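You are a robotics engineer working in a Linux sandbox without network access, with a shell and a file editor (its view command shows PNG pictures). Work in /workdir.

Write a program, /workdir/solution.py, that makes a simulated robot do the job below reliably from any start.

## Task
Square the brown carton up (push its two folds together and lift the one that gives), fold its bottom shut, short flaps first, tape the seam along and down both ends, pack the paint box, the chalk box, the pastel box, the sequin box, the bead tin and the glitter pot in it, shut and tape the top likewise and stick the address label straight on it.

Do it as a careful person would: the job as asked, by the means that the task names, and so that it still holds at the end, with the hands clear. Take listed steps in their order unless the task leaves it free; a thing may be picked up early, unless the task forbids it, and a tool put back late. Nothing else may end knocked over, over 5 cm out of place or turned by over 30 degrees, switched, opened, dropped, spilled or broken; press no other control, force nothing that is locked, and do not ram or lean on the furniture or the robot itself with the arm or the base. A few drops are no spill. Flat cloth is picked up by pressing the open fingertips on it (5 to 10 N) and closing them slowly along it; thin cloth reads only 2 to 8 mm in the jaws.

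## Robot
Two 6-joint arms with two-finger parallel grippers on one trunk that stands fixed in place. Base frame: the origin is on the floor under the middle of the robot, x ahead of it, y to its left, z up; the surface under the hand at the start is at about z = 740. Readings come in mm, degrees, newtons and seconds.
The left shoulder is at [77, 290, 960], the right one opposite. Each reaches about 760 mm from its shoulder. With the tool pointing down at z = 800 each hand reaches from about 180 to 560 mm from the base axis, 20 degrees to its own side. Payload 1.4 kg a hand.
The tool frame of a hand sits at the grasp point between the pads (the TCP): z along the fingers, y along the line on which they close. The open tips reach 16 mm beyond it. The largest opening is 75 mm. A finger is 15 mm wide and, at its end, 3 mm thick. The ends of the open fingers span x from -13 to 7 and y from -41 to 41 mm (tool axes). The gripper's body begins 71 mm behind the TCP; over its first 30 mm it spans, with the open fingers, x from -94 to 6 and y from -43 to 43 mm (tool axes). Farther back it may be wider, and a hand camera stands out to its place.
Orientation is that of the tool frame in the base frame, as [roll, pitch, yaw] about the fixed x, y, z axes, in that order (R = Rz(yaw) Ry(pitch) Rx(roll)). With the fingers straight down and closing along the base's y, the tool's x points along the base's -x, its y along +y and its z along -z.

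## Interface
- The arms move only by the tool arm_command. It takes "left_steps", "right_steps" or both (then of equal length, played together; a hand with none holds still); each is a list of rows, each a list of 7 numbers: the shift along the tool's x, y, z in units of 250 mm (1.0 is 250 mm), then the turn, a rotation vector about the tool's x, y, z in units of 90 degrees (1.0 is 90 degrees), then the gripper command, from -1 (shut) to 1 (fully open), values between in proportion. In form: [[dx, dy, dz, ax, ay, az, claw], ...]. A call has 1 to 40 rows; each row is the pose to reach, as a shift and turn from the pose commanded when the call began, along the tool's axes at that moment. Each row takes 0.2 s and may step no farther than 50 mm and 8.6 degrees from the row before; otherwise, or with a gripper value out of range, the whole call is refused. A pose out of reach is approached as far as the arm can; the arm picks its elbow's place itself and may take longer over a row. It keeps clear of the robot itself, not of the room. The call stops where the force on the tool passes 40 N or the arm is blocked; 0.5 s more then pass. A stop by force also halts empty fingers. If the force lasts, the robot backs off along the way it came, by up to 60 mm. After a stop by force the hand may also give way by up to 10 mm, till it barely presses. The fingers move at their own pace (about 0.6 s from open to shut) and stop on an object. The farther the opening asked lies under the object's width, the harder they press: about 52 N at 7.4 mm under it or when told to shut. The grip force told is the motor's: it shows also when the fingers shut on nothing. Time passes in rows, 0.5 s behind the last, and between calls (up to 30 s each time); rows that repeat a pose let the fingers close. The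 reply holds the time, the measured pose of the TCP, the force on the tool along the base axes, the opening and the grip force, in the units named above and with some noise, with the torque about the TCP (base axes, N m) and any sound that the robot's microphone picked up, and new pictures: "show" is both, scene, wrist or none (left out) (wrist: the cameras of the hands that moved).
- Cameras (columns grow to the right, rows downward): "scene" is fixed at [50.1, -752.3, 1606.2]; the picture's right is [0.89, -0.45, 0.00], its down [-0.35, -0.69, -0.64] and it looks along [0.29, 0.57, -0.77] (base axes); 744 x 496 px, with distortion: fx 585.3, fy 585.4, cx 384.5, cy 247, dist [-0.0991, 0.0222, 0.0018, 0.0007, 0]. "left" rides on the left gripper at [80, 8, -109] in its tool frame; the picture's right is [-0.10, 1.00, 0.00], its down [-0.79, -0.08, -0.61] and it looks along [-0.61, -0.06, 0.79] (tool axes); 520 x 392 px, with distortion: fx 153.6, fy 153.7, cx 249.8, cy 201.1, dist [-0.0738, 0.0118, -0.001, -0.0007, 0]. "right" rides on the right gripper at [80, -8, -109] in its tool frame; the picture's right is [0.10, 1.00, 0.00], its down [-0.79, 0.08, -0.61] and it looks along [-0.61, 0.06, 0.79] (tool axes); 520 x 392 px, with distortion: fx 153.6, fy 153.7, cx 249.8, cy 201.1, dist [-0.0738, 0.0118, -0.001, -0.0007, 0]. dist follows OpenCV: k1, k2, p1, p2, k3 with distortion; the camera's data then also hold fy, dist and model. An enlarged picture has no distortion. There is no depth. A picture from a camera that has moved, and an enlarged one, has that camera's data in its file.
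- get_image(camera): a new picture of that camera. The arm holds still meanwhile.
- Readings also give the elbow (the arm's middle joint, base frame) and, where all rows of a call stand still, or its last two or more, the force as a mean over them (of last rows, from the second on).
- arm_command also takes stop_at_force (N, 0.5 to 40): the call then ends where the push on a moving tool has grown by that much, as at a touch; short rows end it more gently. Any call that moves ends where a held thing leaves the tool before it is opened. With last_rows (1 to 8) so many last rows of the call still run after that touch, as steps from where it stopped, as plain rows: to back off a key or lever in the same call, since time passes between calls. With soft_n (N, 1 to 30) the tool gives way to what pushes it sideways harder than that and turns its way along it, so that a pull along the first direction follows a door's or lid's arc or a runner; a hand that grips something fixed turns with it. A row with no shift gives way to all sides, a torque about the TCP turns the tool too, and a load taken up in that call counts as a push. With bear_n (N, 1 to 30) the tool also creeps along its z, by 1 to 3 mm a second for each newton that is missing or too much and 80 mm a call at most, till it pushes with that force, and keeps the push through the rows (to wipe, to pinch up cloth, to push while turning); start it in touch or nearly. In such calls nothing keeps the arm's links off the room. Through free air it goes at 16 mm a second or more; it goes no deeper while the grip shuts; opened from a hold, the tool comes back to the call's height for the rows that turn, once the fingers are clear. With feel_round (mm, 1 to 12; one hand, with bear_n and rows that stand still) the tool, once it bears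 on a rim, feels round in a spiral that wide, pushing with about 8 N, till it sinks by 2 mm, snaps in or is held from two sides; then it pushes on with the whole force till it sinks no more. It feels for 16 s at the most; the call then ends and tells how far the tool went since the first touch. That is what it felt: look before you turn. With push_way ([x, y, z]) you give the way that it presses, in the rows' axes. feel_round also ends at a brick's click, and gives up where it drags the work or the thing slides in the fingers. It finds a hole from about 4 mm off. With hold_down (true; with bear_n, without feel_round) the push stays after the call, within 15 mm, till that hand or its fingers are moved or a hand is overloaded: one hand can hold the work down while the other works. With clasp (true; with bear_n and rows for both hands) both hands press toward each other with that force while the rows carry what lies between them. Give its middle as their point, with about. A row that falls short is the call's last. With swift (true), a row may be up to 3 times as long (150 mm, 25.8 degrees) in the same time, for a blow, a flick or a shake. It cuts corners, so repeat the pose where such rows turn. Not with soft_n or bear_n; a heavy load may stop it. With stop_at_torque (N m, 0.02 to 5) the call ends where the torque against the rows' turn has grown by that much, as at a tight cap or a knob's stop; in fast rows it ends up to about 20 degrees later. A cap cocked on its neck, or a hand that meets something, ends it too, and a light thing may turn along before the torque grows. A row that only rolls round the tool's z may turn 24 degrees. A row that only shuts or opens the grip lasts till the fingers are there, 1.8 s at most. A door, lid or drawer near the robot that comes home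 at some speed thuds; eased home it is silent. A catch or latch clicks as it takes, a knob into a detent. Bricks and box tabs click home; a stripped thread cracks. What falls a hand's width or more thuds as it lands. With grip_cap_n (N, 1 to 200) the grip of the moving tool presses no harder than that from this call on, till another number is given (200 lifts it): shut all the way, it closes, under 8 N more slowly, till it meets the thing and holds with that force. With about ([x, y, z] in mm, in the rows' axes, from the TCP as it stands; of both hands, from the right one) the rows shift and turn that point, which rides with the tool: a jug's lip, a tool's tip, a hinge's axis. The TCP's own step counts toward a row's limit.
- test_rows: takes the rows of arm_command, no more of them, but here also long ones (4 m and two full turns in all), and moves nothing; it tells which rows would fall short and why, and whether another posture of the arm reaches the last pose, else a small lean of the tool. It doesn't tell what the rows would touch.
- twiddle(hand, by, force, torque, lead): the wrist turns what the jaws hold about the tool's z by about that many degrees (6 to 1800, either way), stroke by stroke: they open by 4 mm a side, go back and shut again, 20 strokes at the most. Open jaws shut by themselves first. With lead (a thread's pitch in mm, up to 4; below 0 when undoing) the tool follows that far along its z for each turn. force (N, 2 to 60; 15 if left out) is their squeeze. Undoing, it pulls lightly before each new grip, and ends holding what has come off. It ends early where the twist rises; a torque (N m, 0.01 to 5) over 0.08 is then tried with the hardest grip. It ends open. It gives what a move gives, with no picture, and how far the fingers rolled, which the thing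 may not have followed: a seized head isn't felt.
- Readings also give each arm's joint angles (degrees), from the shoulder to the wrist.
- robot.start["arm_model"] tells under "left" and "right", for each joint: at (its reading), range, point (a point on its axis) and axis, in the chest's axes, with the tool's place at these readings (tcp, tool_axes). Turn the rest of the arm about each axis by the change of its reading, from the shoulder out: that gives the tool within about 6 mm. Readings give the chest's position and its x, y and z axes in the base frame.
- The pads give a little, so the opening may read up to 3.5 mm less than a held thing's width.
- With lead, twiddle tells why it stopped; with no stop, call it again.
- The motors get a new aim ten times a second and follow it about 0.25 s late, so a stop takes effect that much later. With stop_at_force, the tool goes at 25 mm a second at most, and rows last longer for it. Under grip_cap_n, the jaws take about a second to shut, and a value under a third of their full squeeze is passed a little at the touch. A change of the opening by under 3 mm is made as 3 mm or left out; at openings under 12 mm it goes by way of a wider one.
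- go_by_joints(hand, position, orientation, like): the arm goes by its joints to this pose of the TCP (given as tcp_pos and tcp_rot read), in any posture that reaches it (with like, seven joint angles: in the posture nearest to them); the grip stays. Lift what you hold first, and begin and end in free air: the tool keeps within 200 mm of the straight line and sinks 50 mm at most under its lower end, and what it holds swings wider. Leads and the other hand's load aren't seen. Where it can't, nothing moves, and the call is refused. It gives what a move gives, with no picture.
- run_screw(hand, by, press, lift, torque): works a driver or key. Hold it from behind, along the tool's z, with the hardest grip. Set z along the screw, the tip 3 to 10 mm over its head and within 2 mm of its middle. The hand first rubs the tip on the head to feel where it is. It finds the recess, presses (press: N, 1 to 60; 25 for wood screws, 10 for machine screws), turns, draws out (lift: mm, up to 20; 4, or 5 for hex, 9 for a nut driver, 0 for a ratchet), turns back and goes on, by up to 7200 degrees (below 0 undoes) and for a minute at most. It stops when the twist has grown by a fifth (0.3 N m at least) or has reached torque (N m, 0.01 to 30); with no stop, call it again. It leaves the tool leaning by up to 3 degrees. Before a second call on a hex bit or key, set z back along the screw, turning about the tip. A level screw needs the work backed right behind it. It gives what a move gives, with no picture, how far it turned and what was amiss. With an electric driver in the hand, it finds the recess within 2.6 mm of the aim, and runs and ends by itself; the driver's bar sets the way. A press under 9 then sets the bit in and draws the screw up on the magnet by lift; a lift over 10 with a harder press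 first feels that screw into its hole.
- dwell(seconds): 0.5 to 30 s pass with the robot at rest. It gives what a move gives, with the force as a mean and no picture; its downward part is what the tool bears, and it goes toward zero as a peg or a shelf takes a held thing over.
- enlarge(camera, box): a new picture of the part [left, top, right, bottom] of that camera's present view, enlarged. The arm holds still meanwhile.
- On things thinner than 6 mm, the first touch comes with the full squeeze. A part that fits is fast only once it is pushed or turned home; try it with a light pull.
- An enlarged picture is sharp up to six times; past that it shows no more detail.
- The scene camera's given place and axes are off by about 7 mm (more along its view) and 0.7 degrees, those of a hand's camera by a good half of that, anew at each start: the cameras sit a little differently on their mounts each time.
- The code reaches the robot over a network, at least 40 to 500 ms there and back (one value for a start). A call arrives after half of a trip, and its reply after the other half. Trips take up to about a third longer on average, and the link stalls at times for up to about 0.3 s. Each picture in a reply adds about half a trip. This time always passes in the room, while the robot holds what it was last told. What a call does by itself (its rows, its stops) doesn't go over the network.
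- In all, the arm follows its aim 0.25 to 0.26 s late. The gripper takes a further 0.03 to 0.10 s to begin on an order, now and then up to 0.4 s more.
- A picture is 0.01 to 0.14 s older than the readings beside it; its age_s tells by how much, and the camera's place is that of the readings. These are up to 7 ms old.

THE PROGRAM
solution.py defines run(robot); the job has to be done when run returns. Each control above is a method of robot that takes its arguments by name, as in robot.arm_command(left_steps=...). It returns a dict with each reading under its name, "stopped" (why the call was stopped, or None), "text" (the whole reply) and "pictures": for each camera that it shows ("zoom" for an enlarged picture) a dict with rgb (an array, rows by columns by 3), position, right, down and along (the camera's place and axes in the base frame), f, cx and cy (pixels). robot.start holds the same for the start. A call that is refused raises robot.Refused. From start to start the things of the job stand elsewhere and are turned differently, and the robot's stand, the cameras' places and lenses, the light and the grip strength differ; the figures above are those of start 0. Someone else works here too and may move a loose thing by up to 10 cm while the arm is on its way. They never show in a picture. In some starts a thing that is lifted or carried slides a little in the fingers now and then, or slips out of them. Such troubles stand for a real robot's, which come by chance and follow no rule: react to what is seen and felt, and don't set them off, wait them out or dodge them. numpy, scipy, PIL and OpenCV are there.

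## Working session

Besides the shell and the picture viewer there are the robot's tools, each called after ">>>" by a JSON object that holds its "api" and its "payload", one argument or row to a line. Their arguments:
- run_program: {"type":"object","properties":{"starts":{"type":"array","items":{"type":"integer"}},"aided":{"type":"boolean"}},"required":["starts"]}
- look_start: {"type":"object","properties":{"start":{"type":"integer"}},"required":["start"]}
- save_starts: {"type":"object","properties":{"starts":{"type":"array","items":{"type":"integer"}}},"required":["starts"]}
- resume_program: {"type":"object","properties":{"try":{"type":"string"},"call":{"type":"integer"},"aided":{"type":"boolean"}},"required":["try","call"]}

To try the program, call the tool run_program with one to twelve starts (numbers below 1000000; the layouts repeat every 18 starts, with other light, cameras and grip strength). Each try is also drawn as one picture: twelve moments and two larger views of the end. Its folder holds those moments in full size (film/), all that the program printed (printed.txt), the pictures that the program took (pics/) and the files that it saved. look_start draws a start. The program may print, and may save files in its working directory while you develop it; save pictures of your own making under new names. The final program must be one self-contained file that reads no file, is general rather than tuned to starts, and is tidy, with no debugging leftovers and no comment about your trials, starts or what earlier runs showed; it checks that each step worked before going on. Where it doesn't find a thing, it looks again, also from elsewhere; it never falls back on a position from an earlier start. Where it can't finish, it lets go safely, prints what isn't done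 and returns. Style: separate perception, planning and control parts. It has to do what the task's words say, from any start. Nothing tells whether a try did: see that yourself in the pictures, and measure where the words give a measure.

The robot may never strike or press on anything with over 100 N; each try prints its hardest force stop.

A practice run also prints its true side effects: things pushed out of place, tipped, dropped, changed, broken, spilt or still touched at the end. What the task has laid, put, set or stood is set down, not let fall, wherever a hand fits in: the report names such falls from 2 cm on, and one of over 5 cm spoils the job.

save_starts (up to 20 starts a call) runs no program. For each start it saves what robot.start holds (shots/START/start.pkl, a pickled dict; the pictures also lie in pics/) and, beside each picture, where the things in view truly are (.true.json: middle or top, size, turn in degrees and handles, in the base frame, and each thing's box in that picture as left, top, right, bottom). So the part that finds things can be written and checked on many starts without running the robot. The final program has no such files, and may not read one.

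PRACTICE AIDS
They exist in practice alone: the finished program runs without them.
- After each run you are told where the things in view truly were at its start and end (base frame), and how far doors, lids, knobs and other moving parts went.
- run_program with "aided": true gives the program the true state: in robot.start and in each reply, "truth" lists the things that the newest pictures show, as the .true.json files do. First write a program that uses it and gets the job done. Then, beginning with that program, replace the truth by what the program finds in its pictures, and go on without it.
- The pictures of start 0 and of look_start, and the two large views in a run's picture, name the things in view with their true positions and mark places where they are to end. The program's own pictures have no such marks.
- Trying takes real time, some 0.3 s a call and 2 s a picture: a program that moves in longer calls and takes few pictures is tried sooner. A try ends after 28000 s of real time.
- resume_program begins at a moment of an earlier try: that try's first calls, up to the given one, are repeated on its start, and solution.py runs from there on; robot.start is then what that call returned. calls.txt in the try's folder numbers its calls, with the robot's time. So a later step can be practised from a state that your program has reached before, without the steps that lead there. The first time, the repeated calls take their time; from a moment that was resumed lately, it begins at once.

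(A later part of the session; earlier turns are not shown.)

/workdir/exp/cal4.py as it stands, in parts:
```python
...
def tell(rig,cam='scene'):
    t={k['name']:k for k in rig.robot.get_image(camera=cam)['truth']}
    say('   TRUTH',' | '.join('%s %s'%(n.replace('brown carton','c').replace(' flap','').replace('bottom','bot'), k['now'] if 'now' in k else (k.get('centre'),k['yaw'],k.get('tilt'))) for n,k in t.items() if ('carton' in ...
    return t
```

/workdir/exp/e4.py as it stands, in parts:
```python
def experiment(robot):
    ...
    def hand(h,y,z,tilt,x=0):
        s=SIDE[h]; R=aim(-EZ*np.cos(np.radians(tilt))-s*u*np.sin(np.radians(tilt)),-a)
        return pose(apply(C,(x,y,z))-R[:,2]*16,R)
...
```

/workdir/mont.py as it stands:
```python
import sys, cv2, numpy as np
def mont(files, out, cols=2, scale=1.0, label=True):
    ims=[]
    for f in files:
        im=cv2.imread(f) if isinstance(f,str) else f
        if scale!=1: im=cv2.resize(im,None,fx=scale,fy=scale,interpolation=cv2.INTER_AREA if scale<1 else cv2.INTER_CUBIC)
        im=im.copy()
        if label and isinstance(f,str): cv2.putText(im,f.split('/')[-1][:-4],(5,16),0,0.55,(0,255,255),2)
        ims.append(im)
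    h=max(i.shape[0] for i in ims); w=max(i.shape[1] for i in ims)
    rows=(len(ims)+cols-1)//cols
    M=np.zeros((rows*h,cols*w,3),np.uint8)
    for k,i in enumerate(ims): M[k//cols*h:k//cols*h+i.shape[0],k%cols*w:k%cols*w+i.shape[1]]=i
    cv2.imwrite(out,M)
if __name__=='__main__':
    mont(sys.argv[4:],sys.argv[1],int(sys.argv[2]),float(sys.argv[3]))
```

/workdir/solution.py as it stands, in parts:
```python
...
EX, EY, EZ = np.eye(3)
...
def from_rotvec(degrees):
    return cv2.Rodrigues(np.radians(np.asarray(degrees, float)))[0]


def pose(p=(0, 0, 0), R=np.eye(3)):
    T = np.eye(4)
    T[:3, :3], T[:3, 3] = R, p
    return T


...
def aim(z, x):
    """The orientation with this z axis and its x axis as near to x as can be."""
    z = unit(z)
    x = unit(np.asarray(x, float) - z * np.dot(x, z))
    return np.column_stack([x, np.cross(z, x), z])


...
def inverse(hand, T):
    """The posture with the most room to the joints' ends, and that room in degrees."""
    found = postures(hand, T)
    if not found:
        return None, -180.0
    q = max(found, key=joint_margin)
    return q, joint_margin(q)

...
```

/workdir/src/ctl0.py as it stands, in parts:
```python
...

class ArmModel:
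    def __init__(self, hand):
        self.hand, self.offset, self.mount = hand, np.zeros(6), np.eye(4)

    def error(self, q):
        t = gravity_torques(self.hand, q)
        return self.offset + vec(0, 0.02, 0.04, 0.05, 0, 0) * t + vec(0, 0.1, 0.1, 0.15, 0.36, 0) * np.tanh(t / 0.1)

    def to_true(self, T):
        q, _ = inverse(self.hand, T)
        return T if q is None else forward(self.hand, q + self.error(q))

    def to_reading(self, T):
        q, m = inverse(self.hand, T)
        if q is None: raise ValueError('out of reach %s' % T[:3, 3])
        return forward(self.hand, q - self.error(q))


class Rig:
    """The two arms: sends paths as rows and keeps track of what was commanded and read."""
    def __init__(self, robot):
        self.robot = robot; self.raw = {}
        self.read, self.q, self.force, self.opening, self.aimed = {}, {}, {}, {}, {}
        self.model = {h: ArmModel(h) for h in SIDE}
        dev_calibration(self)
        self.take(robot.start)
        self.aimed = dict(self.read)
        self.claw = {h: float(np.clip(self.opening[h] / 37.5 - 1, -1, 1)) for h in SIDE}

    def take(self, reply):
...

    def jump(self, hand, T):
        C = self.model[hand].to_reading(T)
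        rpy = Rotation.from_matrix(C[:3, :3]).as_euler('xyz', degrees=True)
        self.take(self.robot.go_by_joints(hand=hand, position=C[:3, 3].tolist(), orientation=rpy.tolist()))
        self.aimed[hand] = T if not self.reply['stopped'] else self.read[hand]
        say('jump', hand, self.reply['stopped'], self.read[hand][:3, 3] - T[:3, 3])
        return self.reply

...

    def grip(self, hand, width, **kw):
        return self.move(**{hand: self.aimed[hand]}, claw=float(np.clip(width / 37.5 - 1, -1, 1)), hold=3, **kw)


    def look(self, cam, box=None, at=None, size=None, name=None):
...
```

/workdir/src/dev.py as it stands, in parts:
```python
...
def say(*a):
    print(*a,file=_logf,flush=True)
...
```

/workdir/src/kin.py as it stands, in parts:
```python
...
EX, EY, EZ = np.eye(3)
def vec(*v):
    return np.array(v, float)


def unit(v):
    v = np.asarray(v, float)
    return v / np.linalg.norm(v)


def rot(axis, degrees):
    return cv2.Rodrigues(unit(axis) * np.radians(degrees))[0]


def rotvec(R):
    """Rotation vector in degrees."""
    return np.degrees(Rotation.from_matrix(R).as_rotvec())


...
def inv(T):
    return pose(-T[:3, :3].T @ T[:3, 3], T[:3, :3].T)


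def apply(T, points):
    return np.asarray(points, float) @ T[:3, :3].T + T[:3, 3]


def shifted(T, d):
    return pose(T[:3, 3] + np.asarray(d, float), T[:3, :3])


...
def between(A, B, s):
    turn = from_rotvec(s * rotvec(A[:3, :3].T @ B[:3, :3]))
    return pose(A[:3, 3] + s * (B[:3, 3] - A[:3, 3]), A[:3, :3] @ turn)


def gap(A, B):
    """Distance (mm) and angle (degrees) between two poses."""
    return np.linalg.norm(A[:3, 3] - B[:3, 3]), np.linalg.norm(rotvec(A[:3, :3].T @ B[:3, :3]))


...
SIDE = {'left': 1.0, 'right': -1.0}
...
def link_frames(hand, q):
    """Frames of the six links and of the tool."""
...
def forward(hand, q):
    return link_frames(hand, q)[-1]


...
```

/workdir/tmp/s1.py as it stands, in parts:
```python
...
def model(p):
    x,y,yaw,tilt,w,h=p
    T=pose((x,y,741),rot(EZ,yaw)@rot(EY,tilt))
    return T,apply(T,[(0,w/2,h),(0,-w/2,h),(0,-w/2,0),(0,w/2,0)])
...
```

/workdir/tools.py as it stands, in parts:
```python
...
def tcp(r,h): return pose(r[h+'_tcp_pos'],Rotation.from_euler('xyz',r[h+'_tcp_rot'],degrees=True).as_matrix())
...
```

>>> {"api": "run_program", "payload": {
  "starts": [4],
  "aided": true
}}

```text
start 4: the program ran to its end; ended at 0 s after 0 calls; force stops 0; side effects: none; picture: runs/006_start4/film.png
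truly, at the start (base frame, mm): brown carton middle [441.0, -61.0, 742.0], turned -110.0 degrees; paint box middle [465.0, 187.0, 754.0], turned 158.0 degrees; brown carton inside top [400.0, -45.0, 828.0], turned -110.0 degrees; chalk box middle [345.0, 187.0, 751.0], turned -102.0 degrees; pastel box middle [447.0, 299.0, 750.0], turned -51.0 degrees; sequin box middle [589.0, 113.0, 752.0], turned 129.0 degrees; bead tin middle [569.0, 216.0, 752.0], turned -116.0 degrees; glitter pot middle [677.0, 190.0, 756.0], turned 167.0 degrees; address label middle [681.0, -525.0, 815.0], turned -95.0 degrees; wooden gift tray middle [350.0, 480.0, 755.0], turned -90.0 degrees; round tape measure middle [394.0, 658.0, 752.0], turned 90.0 degrees; brown carton back bottom flap middle [294.0, -187.0, 752.0], turned to 0.0 degrees (shut 90.0, open 0.0); ribbon roll middle [220.0, 658.0, 753.0], turned 90.0 degrees; needle case middle [451.0, 658.0, 763.0], turned 90.0 degrees; brown carton right bottom flap middle [285.0, -221.0, 745.0], turned to -0.0 degrees (shut 90.0, open 0.0); brown carton back wall middle [382.0, -220.0, 752.0], turned to 178.0 degrees (shut 90.0, open 0.0)
truly, at the end (base frame, mm): brown carton middle [441.0, -61.0, 742.0], turned -110.0 degrees; paint box middle [465.0, 187.0, 754.0], turned 158.0 degrees; brown carton inside top [400.0, -45.0, 828.0], turned -110.0 degrees; chalk box middle [345.0, 187.0, 751.0], turned -102.0 degrees; pastel box middle [447.0, 299.0, 750.0], turned -51.0 degrees; sequin box middle [589.0, 113.0, 752.0], turned 129.0 degrees; bead tin middle [569.0, 216.0, 752.0], turned -116.0 degrees; glitter pot middle [677.0, 190.0, 756.0], turned 167.0 degrees; address label middle [681.0, -525.0, 815.0], turned -95.0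 degrees; wooden gift tray middle [350.0, 480.0, 755.0], turned -90.0 degrees; round tape measure middle [394.0, 658.0, 752.0], turned 90.0 degrees; brown carton back bottom flap middle [294.0, -187.0, 752.0], turned to 0.0 degrees (shut 90.0, open 0.0); ribbon roll middle [220.0, 658.0, 753.0], turned 90.0 degrees; needle case middle [451.0, 658.0, 763.0], turned 90.0 degrees; brown carton right bottom flap middle [285.0, -221.0, 745.0], turned to -0.0 degrees (shut 90.0, open 0.0); brown carton back wall middle [382.0, -220.0, 752.0], turned to 178.0 degrees (shut 90.0, open 0.0)
truly, parts that move: brown carton back bottom flap turns from 90 (shut) to 0 (open) degrees: 0 at the start, 0 to 0 on the way, 0 at the end; brown carton right bottom flap turns from 90 (shut) to 0 (open) degrees: -0 at the start, -0 to -0 on the way, -0 at the end; brown carton back wall turns from 90 (shut) to 0 (open) degrees: 178 at the start, 178 to 178 on the way, 178 at the end
EXC ,120,35)); rig.jump('right',hand('right',-315,120,35))
    ~~~~~~~~^^^^^^^^^^^^^^^^^^^^^^^^^^^^^^^^
  File "solution.py", line 233, in jump
    C = self.model[hand].to_reading(T)
  File "solution.py", line 205, in to_reading
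    if q is None: raise ValueError('out of reach %s' % T[:3, 3])
                  ^^^^^^^^^^^^^^^^^^^^^^^^^^^^^^^^^^^^^^^^^^^^^^
ValueError: out of reach [495.4  88.6 873.1]
```

```bash
cd /workdir; ./show
```

```text
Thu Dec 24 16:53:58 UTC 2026
Traceback (most recent call last):
  File "solution.py", line 315, in run
    try: experiment(robot)
         ~~~~~~~~~~^^^^^^^
  File "solution.py", line 349, in experiment
    rig.jump('left',hand('left',150,120,35)); rig.jump('right',hand('right',-315,120,35))
    ~~~~~~~~^^^^^^^^^^^^^^^^^^^^^^^^^^^^^^^^
  File "solution.py", line 233, in jump
    C = self.model[hand].to_reading(T)
  File "solution.py", line 205, in to_reading
    if q is None: raise ValueError('out of reach %s' % T[:3, 3])
                  ^^^^^^^^^^^^^^^^^^^^^^^^^^^^^^^^^^^^^^^^^^^^^^
ValueError: out of reach [495.4  88.6 873.1]
ls: cannot access 'runs/006_start4/v*.png': No such file or directory
Traceback (most recent call last):
  File "/workdir/mont.py", line 16, in <module>
    mont(sys.argv[4:],sys.argv[1],int(sys.argv[2]),float(sys.argv[3]))
    ~~~~^^^^^^^^^^^^^^^^^^^^^^^^^^^^^^^^^^^^^^^^^^^^^^^^^^^^^^^^^^^^^^
  File "/workdir/mont.py", line 10, in mont
    h=max(i.shape[0] for i in ims); w=max(i.shape[1] for i in ims)
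ValueError: max() iterable argument is empty
```

View /workdir/tmp/a.png

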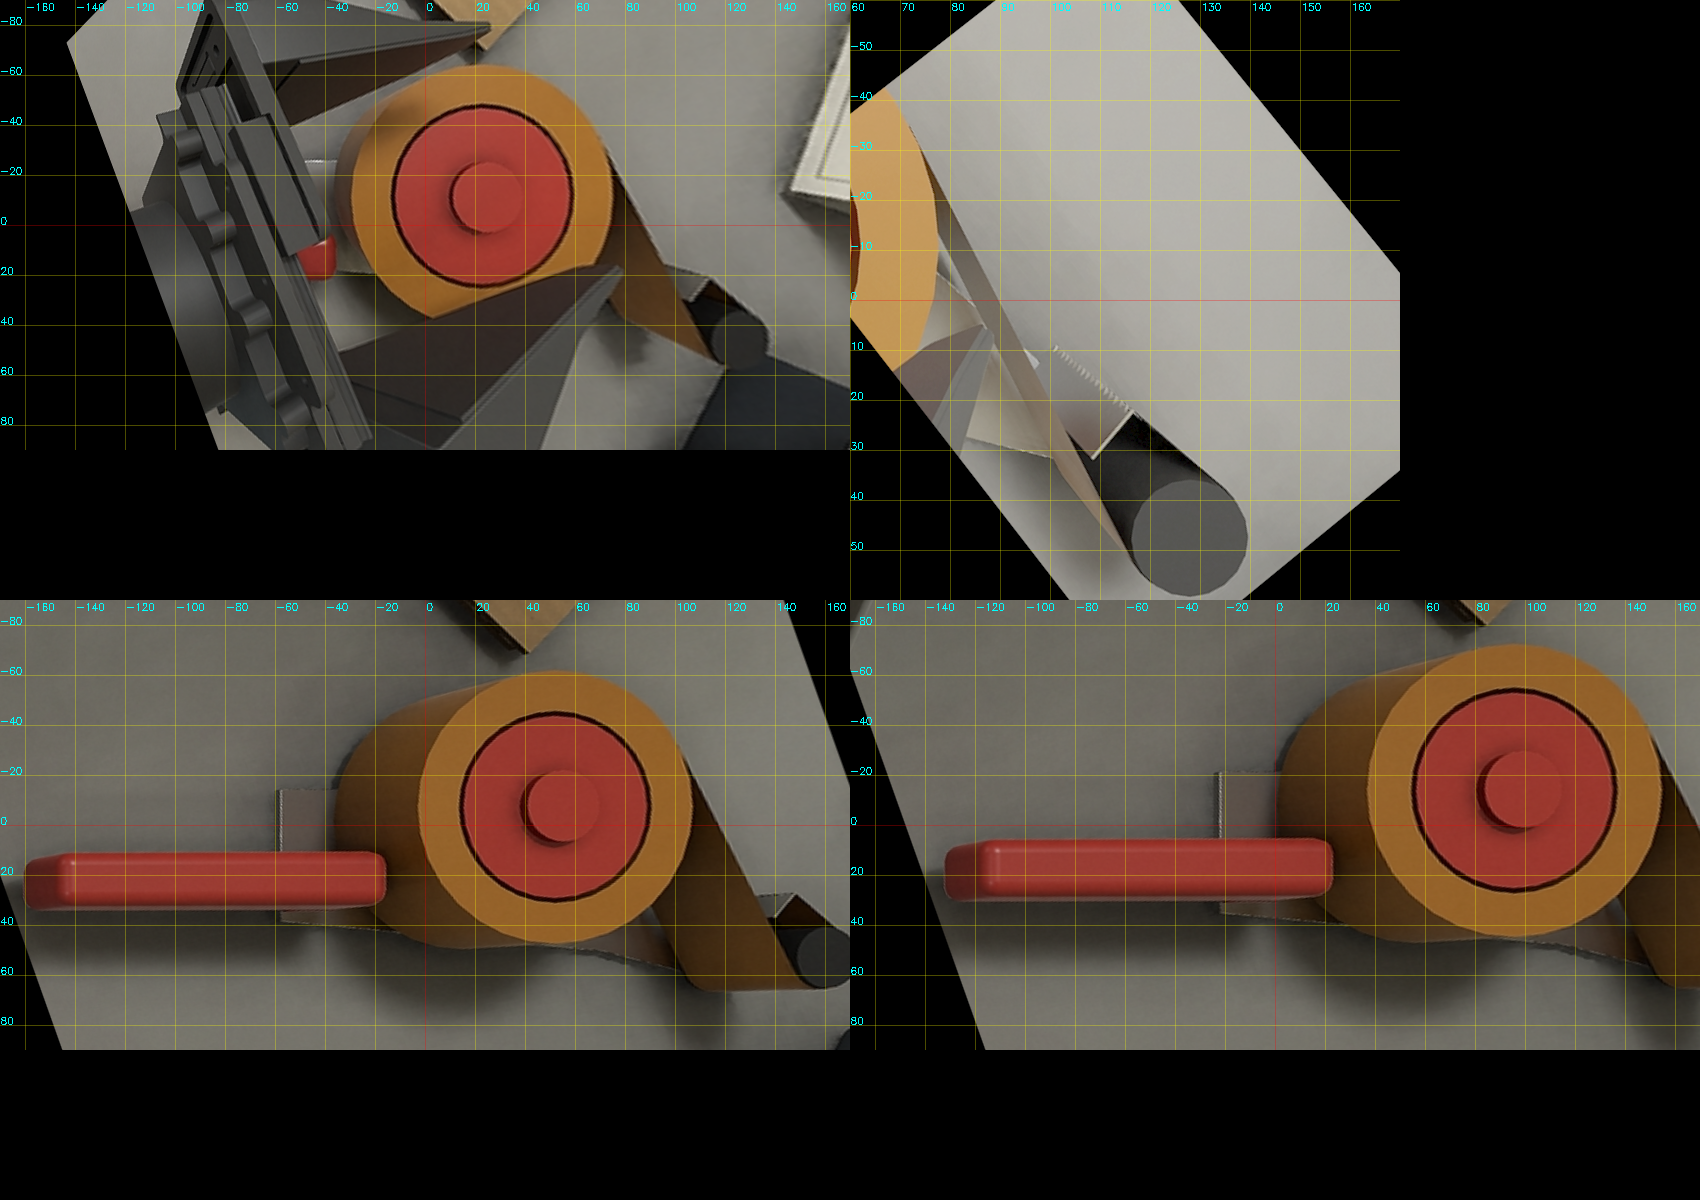

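```bash
cd /workdir; sed -i 's/date; grep/rm -f tmp\/a.png; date; grep/' show; cat > dry.py <<'EOF'
import sys, os, pickle, numpy as np, glob, json
os.makedirs('/workdir/tmp/dry',exist_ok=True); src=open('/workdir/solution.py').read(); os.chdir('/workdir/tmp/dry')
G={}; exec(compile(src,'solution.py','exec'),G); globals().update({k:G[k] for k in 'pose inverse Rotation from_rotvec'.split()})
class Fake:
    class Refused(Exception): pass
    def __init__(s,n=4):
        s.start=pickle.load(open(f'/workdir/shots/{n}/start.pkl','rb')); s.T={}; s.o={'left':75,'right':75}
        for h in s.o: s.T[h]=pose(s.start[h+'_tcp_pos'],Rotation.from_euler('xyz',s.start[h+'_tcp_rot'],degrees=True).as_matrix())
        s.truth=json.load(open(f'/workdir/shots/{n}/pics/000_scene.true.json'))['things']
    def r(s):
        d=dict(stopped=None,text='',t=0,truth=s.truth,pictures=dict(s.start['pictures'],zoom=s.start['pictures']['left']))
        for h,T in s.T.items():
            q=inverse(h,T)[0]
            d.update({h+'_tcp_pos':T[:3,3],h+'_tcp_rot':Rotation.from_matrix(T[:3,:3]).as_euler('xyz',degrees=True),h+'_joint angles':np.insert(q if q is not None else np.zeros(6),2,0),h+'_wrist_force':[0,0,0],h+'_opening':s.o[h],h+'_grasp_force':0,h+'_ft_torque':[0,0,0]})
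        return d
    def arm_command(s,**k):
        for h in s.T:
            if h+'_steps' in k:
                w=k[h+'_steps'][-1]; s.T[h]=s.T[h]@pose(np.array(w[:3])*250,from_rotvec(np.array(w[3:6])*90)); s.o[h]=37.5*(w[6]+1)
        return s.r()
    def go_by_joints(s,hand,position,orientation,**k):
        s.T[hand]=pose(position,Rotation.from_euler('xyz',orientation,degrees=True).as_matrix())
        m=inverse(hand,s.T[hand])[1]
        if m<1: print('jump margin',hand,position,m)
        return s.r()
    def __getattr__(s,n): return lambda **k:s.r()
G['run'](Fake(int(sys.argv[1]) if len(sys.argv)>1 else 4))
os.system('grep -A1 "!!" dev.txt | cut -c1-100')
EOF
sed -i 's/; date$/; python3 dry.py; date/' b
python3 - <<'EOF'
s=open('exp/e4.py').read()
s=s.replace("R=aim(-EZ*np.cos(np.radians(tilt))-s*u*np.sin(np.radians(tilt)),-a)","R=aim(-EZ*np.cos(np.radians(tilt))-s*u*np.sin(np.radians(tilt))+a*(0.45 if s>0 else 0.1),-a)")
open('exp/e4.py','w').write(s)
EOF
./b exp/e4.py
```

```text
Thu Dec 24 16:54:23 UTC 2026
```

>>> {"api": "run_program", "payload": {
  "starts": [4],
  "aided": true
}}

```text
start 4: the program ran to its end; ended at 41 s after 37 calls; force stops 0; side effects: none; picture: runs/007_start4/film.png
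truly, at the start (base frame, mm): brown carton middle [441.0, -61.0, 742.0], turned -110.0 degrees; paint box middle [465.0, 187.0, 754.0], turned 158.0 degrees; brown carton inside top [400.0, -45.0, 828.0], turned -110.0 degrees; chalk box middle [345.0, 187.0, 751.0], turned -102.0 degrees; pastel box middle [447.0, 299.0, 750.0], turned -51.0 degrees; sequin box middle [589.0, 113.0, 752.0], turned 129.0 degrees; bead tin middle [569.0, 216.0, 752.0], turned -116.0 degrees; glitter pot middle [677.0, 190.0, 756.0], turned 167.0 degrees; address label middle [681.0, -525.0, 815.0], turned -95.0 degrees; wooden gift tray middle [350.0, 480.0, 755.0], turned -90.0 degrees; round tape measure middle [394.0, 658.0, 752.0], turned 90.0 degrees; brown carton back bottom flap middle [294.0, -187.0, 752.0], turned to 0.0 degrees (shut 90.0, open 0.0); ribbon roll middle [220.0, 658.0, 753.0], turned 90.0 degrees; needle case middle [451.0, 658.0, 763.0], turned 90.0 degrees; brown carton right bottom flap middle [285.0, -221.0, 745.0], turned to -0.0 degrees (shut 90.0, open 0.0); brown carton back wall middle [382.0, -220.0, 752.0], turned to 178.0 degrees (shut 90.0, open 0.0)
truly, at the end (base frame, mm): brown carton middle [461.0, -36.0, 742.0], turned -107.0 degrees; paint box middle [465.0, 187.0, 754.0], turned 158.0 degrees; brown carton inside top [418.0, -23.0, 829.0], turned -107.0 degrees; chalk box middle [345.0, 187.0, 751.0], turned -102.0 degrees; pastel box middle [447.0, 299.0, 750.0], turned -51.0 degrees; sequin box middle [589.0, 113.0, 752.0], turned 129.0 degrees; bead tin middle [569.0, 216.0, 752.0], turned -116.0 degrees; glitter pot middle [677.0, 190.0, 756.0], turned 167.0 degrees; address label middle [681.0, -525.0, 815.0], turned -95.0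 degrees; brown carton left wall middle [471.0, -2.0, 749.0], turned to 2.0 degrees (shut 90.0, open 0.0); brown carton left bottom flap middle [385.0, 24.0, 749.0], turned to 0.1 degrees (shut 90.0, open 0.0); brown carton left top flap middle [557.0, -29.0, 749.0], turned to 0.4 degrees (shut 90.0, open 0.0); brown carton front bottom flap middle [371.0, -8.0, 742.0], turned to 0.2 degrees (shut 90.0, open 0.0); brown carton front top flap middle [551.0, -64.0, 742.0], turned to -0.0 degrees (shut 90.0, open 0.0); brown carton right wall middle [400.0, -232.0, 745.0], turned to 2.0 degrees (shut 90.0, open 0.0); brown carton back wall middle [411.0, -198.0, 752.0], turned to 178.0 degrees (shut 90.0, open 0.0)
truly, parts that move: brown carton back bottom flap turns from 90 (shut) to 0 (open) degrees: 0 at the start, 0 to 0.3 on the way, 0.3 at the end; brown carton right bottom flap turns from 90 (shut) to 0 (open) degrees: -0 at the start, -0.3 to -0 on the way, -0.1 at the end; brown carton back wall turns from 90 (shut) to 0 (open) degrees: 178 at the start, 177.5 to 178 on the way, 178 at the end; brown carton left wall turns from 90 (shut) to 0 (open) degrees: 2 at the start, 2 to 2.5 on the way, 2 at the end; brown carton left top flap turns from 90 (shut) to 0 (open) degrees: 0 at the start, 0 to 0.4 on the way, 0.4 at the end; brown carton left bottom flap turns from 90 (shut) to 0 (open) degrees: 0 at the start, 0 to 0.4 on the way, 0.1 at the end; brown carton front top flap turns from 90 (shut) to 0 (open) degrees: 0 at the start, -0.1 to 0 on the way, -0 at the end; brown carton front bottom flap turns from 90 (shut) to 0 (open) degrees: 0 at the start, -0.1 to 0.2 on the way, 0.2 at the end
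```

```bash
cd /workdir; ./show
```

```text
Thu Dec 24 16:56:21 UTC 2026
move 3 l [487.7  80.5 775.8] err [ 2.1 -0.2  3.8] F [-0.9 -0.2  2.3] o 0.0 
move 3 r [ 329.4 -360.4  778.3] err [-1.  -0.1  0.2] F [-1.6  0.6  1.5] o 0.0 
move 4 l [487.3  81.3 753.1] err [ 1.7  0.6 16.2] F [ 4.  -0.7 -1.3] o 0.0 ["stopped in row 9 (left hand): touch"]
move 5 r [ 328.5 -359.8  752.3] err [-1.9  0.6 14.3] F [0.7 0.7 0.4] o 0.0 ["stopped in row 10 (right hand): touch"]
1.0247925946648593 -0.709406846349566
move 6 l [481.5  66.5 753.1] err [1.4 0.9 0.1] F [ 1.4 -0.7  0. ] o 0.0 
move 6 r [ 334.3 -347.   754. ] err [-0.9  0.2 -1.3] F [ 0.2 -1.1 -0.5] o 0.0 
move 9 l [480.3  64.2 753. ] err [1.2 1.4 0. ] F [0.4 1.2 1.1] o 0.0 
move 9 r [ 338.3 -339.8  753. ] err [-0.3 -2.  -2.3] F [ 1.1 -2.1 -1.2] o 0.0 
   TRUTH c ([443.0, -55.0, 742.0], -110.0, 0) | c right wall 2.0 | c left wall 2.0 | c left top 0.0 | c back wall 178.0 | c left bot 0.0 | c right bot -0.0 | c back top 0.0
move 12 r [ 338.8 -340.3  763.7] err [ 0.1 -2.9 -4.8] F [ 1.2 -1.2 -2.7] o 0.0 
   TRUTH c ([443.0, -55.0, 745.0], -110.0, 1) | c left wall 2.0 | c right wall 2.0 | c left top 0.0 | c back wall 178.0 | c left bot 0.0 | c right bot -0.0 | c back top 0.0
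move 14 r [ 338.  -338.9  778.8] err [-1.5 -3.7 -5.7] F [-0.1 -0.7 -2.4] o 0.0 
   TRUTH c ([443.0, -55.0, 749.0], -110.0, 4) | c left wall 2.0 | c right wall 2.0 | c left top 0.0 | c back wall 178.0 | c left bot 0.0 | c right bot -0.0 | c back top 0.0
move 16 r [ 340.5 -337.1  798. ] err [-1.  -7.3 -7.1] F [-0.3 -1.9 -2.3] o 0.0 
   TRUTH c ([443.0, -54.0, 755.0], -110.0, 6) | c left wall 2.0 | c right wall 2.0 | c left top 0.0 | c back wall 178.0 | c left bot 0.0 | c right bot -0.0 | c back top 0.0
move 19 r [ 349.  -332.2  830.1] err [  1.1 -20.1 -10.4] F [-1.8 -6.5 -0.4] o 0.0 
   TRUTH c ([446.0, -53.0, 764.0], -109.0, 11) | c left wall 2.0 | c right wall 2.0 | c left top 0.0 | c left bot 0.0 | c back wall 178.0 | c right bot -0.0 | c back top 0.0 | c front top -0.0
move 21 r [ 361.9 -321.2  857.8] err [  4.3 -35.7 -13.9] F [ -4.  -11.9   1.8] o 0.0 
   TRUTH c ([452.0, -46.0, 773.0], -108.0, 15) | c left wall 2.0 | c right wall 2.0 | c left top 0.0 | c left bot 0.0 | c back wall 178.0 | c right bot -0.0 | c front top -0.0
move 23 r [ 394.9 -301.1  887.9] err [ 20.6 -61.4 -11.9] F [ -5.6 -18.4   5.5] o 0.0 
   TRUTH c ([468.0, -32.0, 782.0], -104.0, 20) | c left wall 2.0 | c right wall 2.0 | c left top 0.0 | c left bot 0.0 | c back wall 178.0 | c right bot -0.0 | c front top -0.0
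move 26 r [ 403.  -198.7  925. ] err [  9.6 -11.7  16.1] F [-2.6 -9.9  6.2] o 0.0 
   TRUTH c ([476.0, -13.0, 812.0], -105.0, 36) | c right wall 2.5 | c back wall 177.5 | c right bot -0.2 | c left wall 2.5 | c back bot 0.2 | c left top 0.0 | c left bot 0.0
move 28 r [ 423.  -167.2  958.4] err [ 15.1 -20.2  55.9] F [ -9.3 -24.   20. ] o 0.0 
   TRUTH c ([481.0, -7.0, 822.0], -103.0, 42) | c right wall 2.0 | c back wall 178.0 | c right bot -0.2 | c left wall 2.0 | c back bot 0.2 | c back top 0.1 | c left top 0.0
move 30 r [ 416.4 -121.3  893.2] err [-0.8  0.4  1. ] F [-1.5 -1.2  1.3] o 0.0 
   TRUTH c ([470.0, -23.0, 825.0], -105.0, 44) | c back wall 178.0 | c left wall 2.0 | c right wall 2.0 | c back bot 0.3 | c right bot -0.3 | c left top 0.0 | c left bot 0.0
move 33 r [ 385.5 -205.3  915.5] err [-0.9  1.  -6.7] F [-0.6  0.9 -2.9] o 0.0 
   TRUTH c ([465.0, -35.0, 815.0], -105.0, 38) | c right wall 2.0 | c back wall 178.0 | c right bot -0.3 | c left wall 2.0 | c back bot 0.3 | c right top -0.2 | c left top 0.0
move 35 l [487.5  90.9 846.8] err [-1.9 -0.1 -6.2] F [ 1.1 -0.6 -1.6] o 0.0 
move 35 r [ 354.3 -290.5  950.6] err [-1.4  0.4 -1.6] F [-2.2  3.2 -0.7] o 0.0 
   TRUTH c ([461.0, -36.0, 742.0], -107.0, 0) | c left wall 2.0 | c left bot 0.1 | c left top 0.4 | c front bot 0.2 | c front top -0.0 | c right wall 2.0 | c back wall 178.0
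```

View /workdir/tmp/a.png

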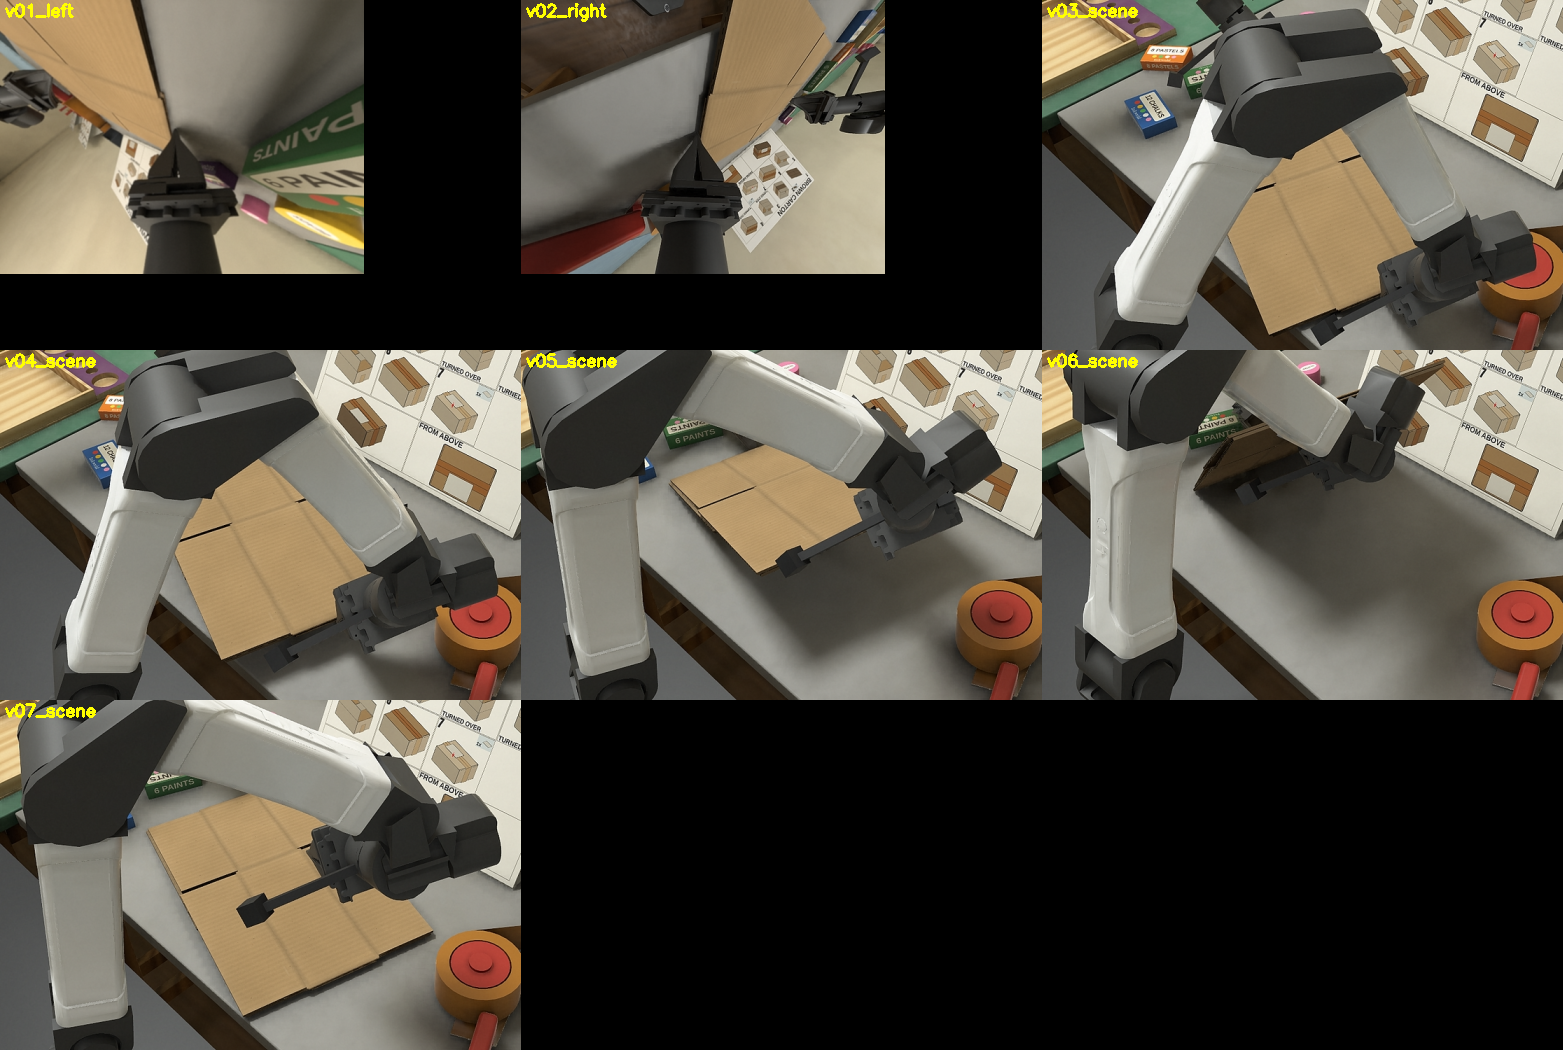

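```bash
cd /workdir; cat > tmp/s6.py <<'EOF'
from tools import *
log=pickle.load(open('runs/007_start4/log.pkl','rb'))
cmd={h:tcp(log[0][2],h) for h in SIDE}
def jac(h,q):
    F=link_frames(h,q); s=SIDE[h]; ax=[-s*EZ,EY,EY,EY,s*EZ,-s*EX]; p=F[-1][:3,3]
    return np.array([np.r_[np.cross(F[j][:3,:3]@ax[j],p-F[j][:3,3])/1000,F[j][:3,:3]@ax[j]] for j in range(6)])
for name,kw,r in log[1:]:
    if name=='go_by_joints': cmd[kw['hand']]=pose(kw['position'],Rotation.from_euler('xyz',kw['orientation'],degrees=True).as_matrix())
    if name=='arm_command':
        for h in SIDE:
            if h+'_steps' in kw:
                w=kw[h+'_steps'][-1]; cmd[h]=cmd[h]@pose(np.array(w[:3])*250,from_rotvec(np.array(w[3:6])*90))
                if r['stopped']: cmd[h]=tcp(r,h)
        for h in SIDE:
            q=np.delete(r[h+'_joint angles'],2); F=np.array(r.get(h+'_mean force',r[h+'_wrist_force']))
            if np.linalg.norm(F)>4:
                tau=jac(h,q)@np.r_[F,r[h+'_ft_torque']]; dq=q-inverse(h,cmd[h])[0]
                print(h[0],F,'tau',tau,'dq',dq,'K',(tau/np.radians(dq)).round(0))
EOF
./py tmp/s6.py
```

```text
l [ 4.  -0.7 -1.3] tau [-0.6  -0.2  -1.13 -0.72  0.35 -0.03] dq [ 0.05 -0.02  0.11 -0.15  0.08  0.  ] K [ -653.   499.  -567.   285.   246. -1808.]
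r [-1.84 -6.52 -0.42] tau [-2.01 -0.11 -0.44 -0.32  0.99 -0.29] dq [-1.22  0.09 -0.19 -1.48  4.92 -1.19] K [ 95. -67. 131.  13.  12.  14.]
l [0.86 3.91 3.05] tau [-1.87 -1.39 -0.72 -0.18  0.29 -0.12] dq [-0.83  0.01 -0.25  0.37  0.54 -0.1 ] K [  129. -9934.   163.   -29.    30.    69.]
r [ -4.02 -11.89   1.81] tau [-3.75 -0.67 -0.79 -0.28  1.61 -0.5 ] dq [-2.65 -0.26 -0.47 -1.91  7.93 -2.44] K [ 81. 146.  96.   8.  12.  12.]
l [0.77 7.44 4.74] tau [-3.41 -1.99 -0.82 -0.11  0.54 -0.2 ] dq [-1.93 -0.39 -0.25  0.57  2.34 -0.5 ] K [101. 291. 186. -12.  13.  23.]
r [ -5.63 -18.39   5.47] tau [-6.35 -1.64 -1.45 -0.22  2.2  -0.56] dq [-4.95 -1.57 -1.13 -2.95 12.3  -3.36] K [74. 60. 74.  4. 10. 10.]
l [1.44 6.47 2.75] tau [-3.17 -1.16 -0.55 -0.07  0.69 -0.17] dq [-2.03 -0.69 -0.35  0.67  3.84 -0.7 ] K [89. 96. 90. -6. 10. 14.]
r [-2.63 -9.91  6.21] tau [-3.05 -1.99 -1.31 -0.16 -0.23 -0.08] dq [-2.18 -1.68 -0.92 -0.11 -1.32 -0.13] K [80. 68. 81. 86. 10. 33.]
l [0.85 7.26 3.2 ] tau [-3.43 -1.28 -0.45 -0.01  0.7  -0.18] dq [-2.13 -0.69 -0.35  0.67  4.04 -0.7 ] K [ 92. 106.  73.  -1.  10.  15.]
r [ -9.31 -24.04  20.02] tau [-7.26 -6.38 -3.35 -0.05 -1.56  0.57] dq [-5.33 -4.44 -2.47  0.01 -8.13  2.74] K [  78.   82.   78. -273.   11.   12.]
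```

```bash
cd /workdir; python3 - <<'EOF'
s=open('src/ctl0.py').read()
i=s.index('    def jump(self'); j=s.index('    def grip(self')
s=s[:i]+'''    def command_for(self, hand, T, push):
        q, m = inverse(hand, T)
        if q is None: raise ValueError('out of reach %s' % T[:3, 3])
        if m < 1: say('   !! margin', hand, m, q)
        return forward(hand, q - self.model[hand].error(q) + np.degrees(jacobian(hand, q) @ push / STIFFNESS))

    def jump(self, hand, T):
        C = self.command_for(hand, T, np.zeros(6))
        rpy = Rotation.from_matrix(C[:3, :3]).as_euler('xyz', degrees=True)
        self.take(self.robot.go_by_joints(hand=hand, position=C[:3, 3].tolist(), orientation=rpy.tolist()))
        self.aimed[hand], self.cmd[hand], self.push[hand] = T, C, np.zeros(6)
        if self.reply['stopped']: self.aimed[hand], self.cmd[hand] = self.read[hand], self.raw[hand]; say('JUMP STOP', self.reply['stopped'])
        say('jump', hand, self.reply['stopped'], self.read[hand][:3, 3] - T[:3, 3])
        return self.reply

    def move(self, step=30.0, turn=7.0, hold=0, claw=None, **kw):
        paths = {h: kw.pop(h) for h in SIDE if h in kw}
        def norm(w):
            T, f = w if isinstance(w, tuple) else (w, np.zeros(6))
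            f = np.asarray(f, float)
            return T, (f if len(f) == 6 else np.r_[f, np.cross(T[:3, 2] * 0.014, f)])
        paths = {h: [(self.aimed[h], self.push[h])] + [norm(w) for w in (p if isinstance(p, list) else [p])] for h, p in paths.items()}
        if claw is not None:
            for h in paths:
                self.claw[h] = claw.get(h, self.claw[h]) if isinstance(claw, dict) else claw
        rows = {h: [] for h in paths}
        for k in range(1, len(next(iter(paths.values())))):
            gaps = [gap(p[k - 1][0], p[k][0]) for p in paths.values()] + [gap(self.cmd[h] if k == 1 else self.command_for(h, *p[k - 1]), self.command_for(h, *p[k])) for h, p in paths.items()]
            n = int(max(max(d / step, a / turn) for d, a in gaps) + 0.999) or 1
            for h, p in paths.items():
                rows[h] += [(between(p[k - 1][0], p[k][0], i / n), p[k - 1][1] + (p[k][1] - p[k - 1][1]) * i / n) for i in range(1, n + 1)]
        for h in rows:
            rows[h] += rows[h][-1:] * hold
        total = len(next(iter(rows.values())))
        for first in range(0, total, 40):
            steps, cmds = {}, {}
            for h in rows:
                cmds[h] = [self.command_for(h, *w) for w in rows[h][first:first + 40]]
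                local = [inv(self.cmd[h]) @ C for C in cmds[h]]
                steps[h + '_steps'] = [[*(D[:3, 3] / 250), *(rotvec(D[:3, :3]) / 90), self.claw[h]] for D in local]
            self.take(self.robot.arm_command(**steps, **kw))
            for h in rows:
                if self.reply['stopped']:
                    self.aimed[h], self.cmd[h], self.push[h] = self.read[h], self.raw[h], np.zeros(6)
                else:
                    (self.aimed[h], self.push[h]), self.cmd[h] = rows[h][first:first + 40][-1], cmds[h][-1]
            if self.reply['stopped']:
                break
        extra = [l for l in self.reply['text'].split('\\n') if not l.startswith(('t:', 'left_', 'right_', 'chest', 'left joints', 'right joints'))]
        for h in rows:
            G = rows[h][-1][0]
            say('move', len(self.robot.log) - 1, h[0], self.read[h][:3, 3].round(), 'err', (self.read[h][:3, 3] - G[:3, 3]).round(), '%.0fd' % gap(self.read[h], G)[1], 'F', self.force[h], 'o', self.opening[h], extra or '')
        return self.reply

'''+s[j:]
s=s.replace("        self.aimed = dict(self.read)\n","        self.aimed, self.cmd, self.push = dict(self.read), dict(self.raw), {h: np.zeros(6) for h in SIDE}\n")
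s=s.replace("return self.move(**{hand: self.aimed[hand]}","return self.move(**{hand: (self.aimed[hand], self.push[hand])}")
s=s.replace('''class ArmModel:''','''STIFFNESS = vec(80, 80, 80, 10, 10, 10)


def jacobian(hand, q):
    """Row j: the tool's motion (m, rad) for a radian of joint j."""
    frames, s = link_frames(hand, q), SIDE[hand]
    axes = np.array([f[:3, :3] @ a for f, a in zip(frames, [-s * EZ, EY, EY, EY, s * EZ, -s * EX])])
    arms = np.array([frames[-1][:3, 3] - f[:3, 3] for f in frames[:6]]) / 1000
    return np.hstack([np.cross(axes, arms), axes])


class ArmModel:''')
open('src/ctl0.py','w').write(s)
EOF
cat > exp/e4.py <<'EOF'
def experiment(robot):
    rig=Rig(robot)
    C=pose((441,-61,740),rot(EZ,-110+90))   # x: tube axis to the top flaps, y: to the left
    a,u=C[:3,0],C[:3,1]
    def hand(h,y,z,tilt,x=0):
        s=SIDE[h]; R=aim(-EZ*np.cos(np.radians(tilt))-s*u*np.sin(np.radians(tilt))+a*(0.45 if s>0 else 0.1),-a)
        return pose(apply(C,(x,y,z))-R[:,2]*16,R)
    tip=lambda h:apply(inv(C)@rig.read[h],(0,0,16))
    rig.jump('left',hand('left',150,120,35)); rig.jump('right',hand('right',-315,120,35))
    rig.move(left=hand('left',140,20,35),right=hand('right',-310,25,35),claw=-1)
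    rig.move(left=(hand('left',135,0,35),-EZ*3),right=(hand('right',-305,0,35),-EZ*2),step=8,hold=1)
    rig.move(left=(hand('left',124,0,35),-EZ*3-u*3),right=(hand('right',-294,3,35),u*3),step=5,hold=1)
    say(tip('left'),tip('right'))
    yl=tip('left')[1]; yr=tip('right')[1]
    rig.move(left=(hand('left',yl,0,35),-EZ*3-u*6),right=(hand('right',yr+2,40,35),u*6+EZ*1),step=8,hold=1)
    tell(rig)
    for F in [15,20,25,30,34,37]:
        d=unit(u*410-EZ*38)
        rig.move(left=(hand('left',yl,0,35),-EZ*3-d*F),right=(hand('right',yr+2,40,35),d*F+EZ*1),step=8,hold=2)
        say(F,tip('left'),tip('right')); t=tell(rig)
        if t['brown carton back wall']['now']<174 or rig.reply['stopped']: break
    rig.look('scene',at=apply(C,(0,-80,60)),size=700); rig.look('left'); rig.look('right')
    for th in [20,30,45,60,75,90,105,115]:
        t=np.radians(th); r=168; F=min(F,F*0.2/np.sin(t)+2)
        p=vec(0,-120-r*np.cos(t),r*np.sin(t)); d=C[:3,:3]@unit(vec(0,120,0)-p)
        rig.move(left=(hand('left',yl,0,35),-EZ*3-u*F),right=(hand('right',p[1]+yl-124-2,p[2]-5,35+th*0.2),d*F),step=8,hold=2)
        tell(rig)
        if th in(45,115): rig.look('scene',at=apply(C,(0,-80,60)),size=700)
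    rig.move(right=shifted(rig.aimed['right'],-u*90+EZ*30),left=rig.aimed['left'],step=10)
    tell(rig)
    rig.move(right=shifted(rig.aimed['right'],-u*90+EZ*30),left=shifted(rig.aimed['left'],u*30+EZ*100),step=10)
    tell(rig);rig.look('scene',at=apply(C,(0,-80,60)),size=700)
EOF
sed -i 's/d=unit(u\*410-EZ\*38)/d=unit(u*410-EZ*38)/' exp/e4.py; ./b exp/e4.py
```

```text
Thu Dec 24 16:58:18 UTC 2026
```

>>> {"api": "run_program", "payload": {
  "starts": [4],
  "aided": true
}}

```text
start 4: the program ran to its end; ended at 47 s after 41 calls; force stops 1, the hardest at 40 N; side effects: none; picture: runs/008_start4/film.png
truly, at the start (base frame, mm): brown carton middle [441.0, -61.0, 742.0], turned -110.0 degrees; paint box middle [465.0, 187.0, 754.0], turned 158.0 degrees; brown carton inside top [400.0, -45.0, 828.0], turned -110.0 degrees; chalk box middle [345.0, 187.0, 751.0], turned -102.0 degrees; pastel box middle [447.0, 299.0, 750.0], turned -51.0 degrees; sequin box middle [589.0, 113.0, 752.0], turned 129.0 degrees; bead tin middle [569.0, 216.0, 752.0], turned -116.0 degrees; glitter pot middle [677.0, 190.0, 756.0], turned 167.0 degrees; address label middle [681.0, -525.0, 815.0], turned -95.0 degrees; wooden gift tray middle [350.0, 480.0, 755.0], turned -90.0 degrees; round tape measure middle [394.0, 658.0, 752.0], turned 90.0 degrees; brown carton back bottom flap middle [294.0, -187.0, 752.0], turned to 0.0 degrees (shut 90.0, open 0.0); ribbon roll middle [220.0, 658.0, 753.0], turned 90.0 degrees; needle case middle [451.0, 658.0, 763.0], turned 90.0 degrees; brown carton right bottom flap middle [285.0, -221.0, 745.0], turned to -0.0 degrees (shut 90.0, open 0.0); brown carton back wall middle [382.0, -220.0, 752.0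], turned to 178.0 degrees (shut 90.0, open 0.0)
truly, at the end (base frame, mm): brown carton middle [398.0, -90.0, 742.0], turned -105.0 degrees; paint box middle [465.0, 187.0, 754.0], turned 158.0 degrees; chalk box middle [345.0, 187.0, 751.0], turned -102.0 degrees; pastel box middle [447.0, 299.0, 750.0], turned -51.0 degrees; sequin box middle [589.0, 113.0, 752.0], turned 129.0 degrees; bead tin middle [569.0, 216.0, 752.0], turned -116.0 degrees; glitter pot middle [677.0, 190.0, 756.0], turned 167.0 degrees; address label middle [681.0, -525.0, 815.0], turned -95.0 degrees; brown carton back wall middle [372.0, -188.0, 882.0], turned to 126.7 degrees (shut 90.0, open 0.0); brown carton left top flap middle [503.0, -45.0, 812.0], turned to 1.3 degrees (shut 90.0, open 0.0); brown carton left wall middle [416.0, -22.0, 813.0], turned to 53.3 degrees (shut 90.0, open 0.0); brown carton back top flap middle [463.0, -212.0, 882.0], turned to 0.0 degrees (shut 90.0, open 0.0); brown carton right wall middle [354.0, -257.0, 811.0], turned to 53.3 degrees (shut 90.0, open 0.0); brown carton right top flap middle [441.0, -280.0, 811.0], turned to 0.1 degrees (shut 90.0, open 0.0); brown carton back bottom flap middle [282.0, -165.0, 882.0], turned to 0.1 degrees (shut 90.0, open 0.0); brown carton right bottom flap middle [267.0, -234.0, 810.0], turned to -0.4 degrees (shut 90.0, open 0.0)
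truly, parts that move: brown carton back bottom flap turns from 90 (shut) to 0 (open) degrees: 0 at the start, 0 to 0.1 on the way, 0.1 at the end; brown carton right bottom flap turns from 90 (shut) to 0 (open) degrees: -0 at the start, -0.4 to -0 on the way, -0.4 at the end; brown carton back wall turns from 90 (shut) to 0 (open) degrees: 178 at the start, 59.7 to 178 on the way, 126.7 at the end; brown carton left wall turns from 90 (shut) to 0 (open) degrees: 2 at the start, 2 to 120.3 on the way, 53.3 at the end; brown carton left top flap turns from 90 (shut) to 0 (open) degrees: 0 at the start, 0 to 2.5 on the way, 1.3 at the end; brown carton left bottom flap turns from 90 (shut) to 0 (open) degrees: 0 at the start, 0 to 0.3 on the way, 0.3 at the end; brown carton front top flap turns from 90 (shut) to 0 (open) degrees: 0 at the start, 0 to 1.2 on the way, 1.2 at the end; brown carton front bottom flap turns from 90 (shut) to 0 (open) degrees: 0 at the start, 0 to 0.8 on the way, 0.8 at the end
```

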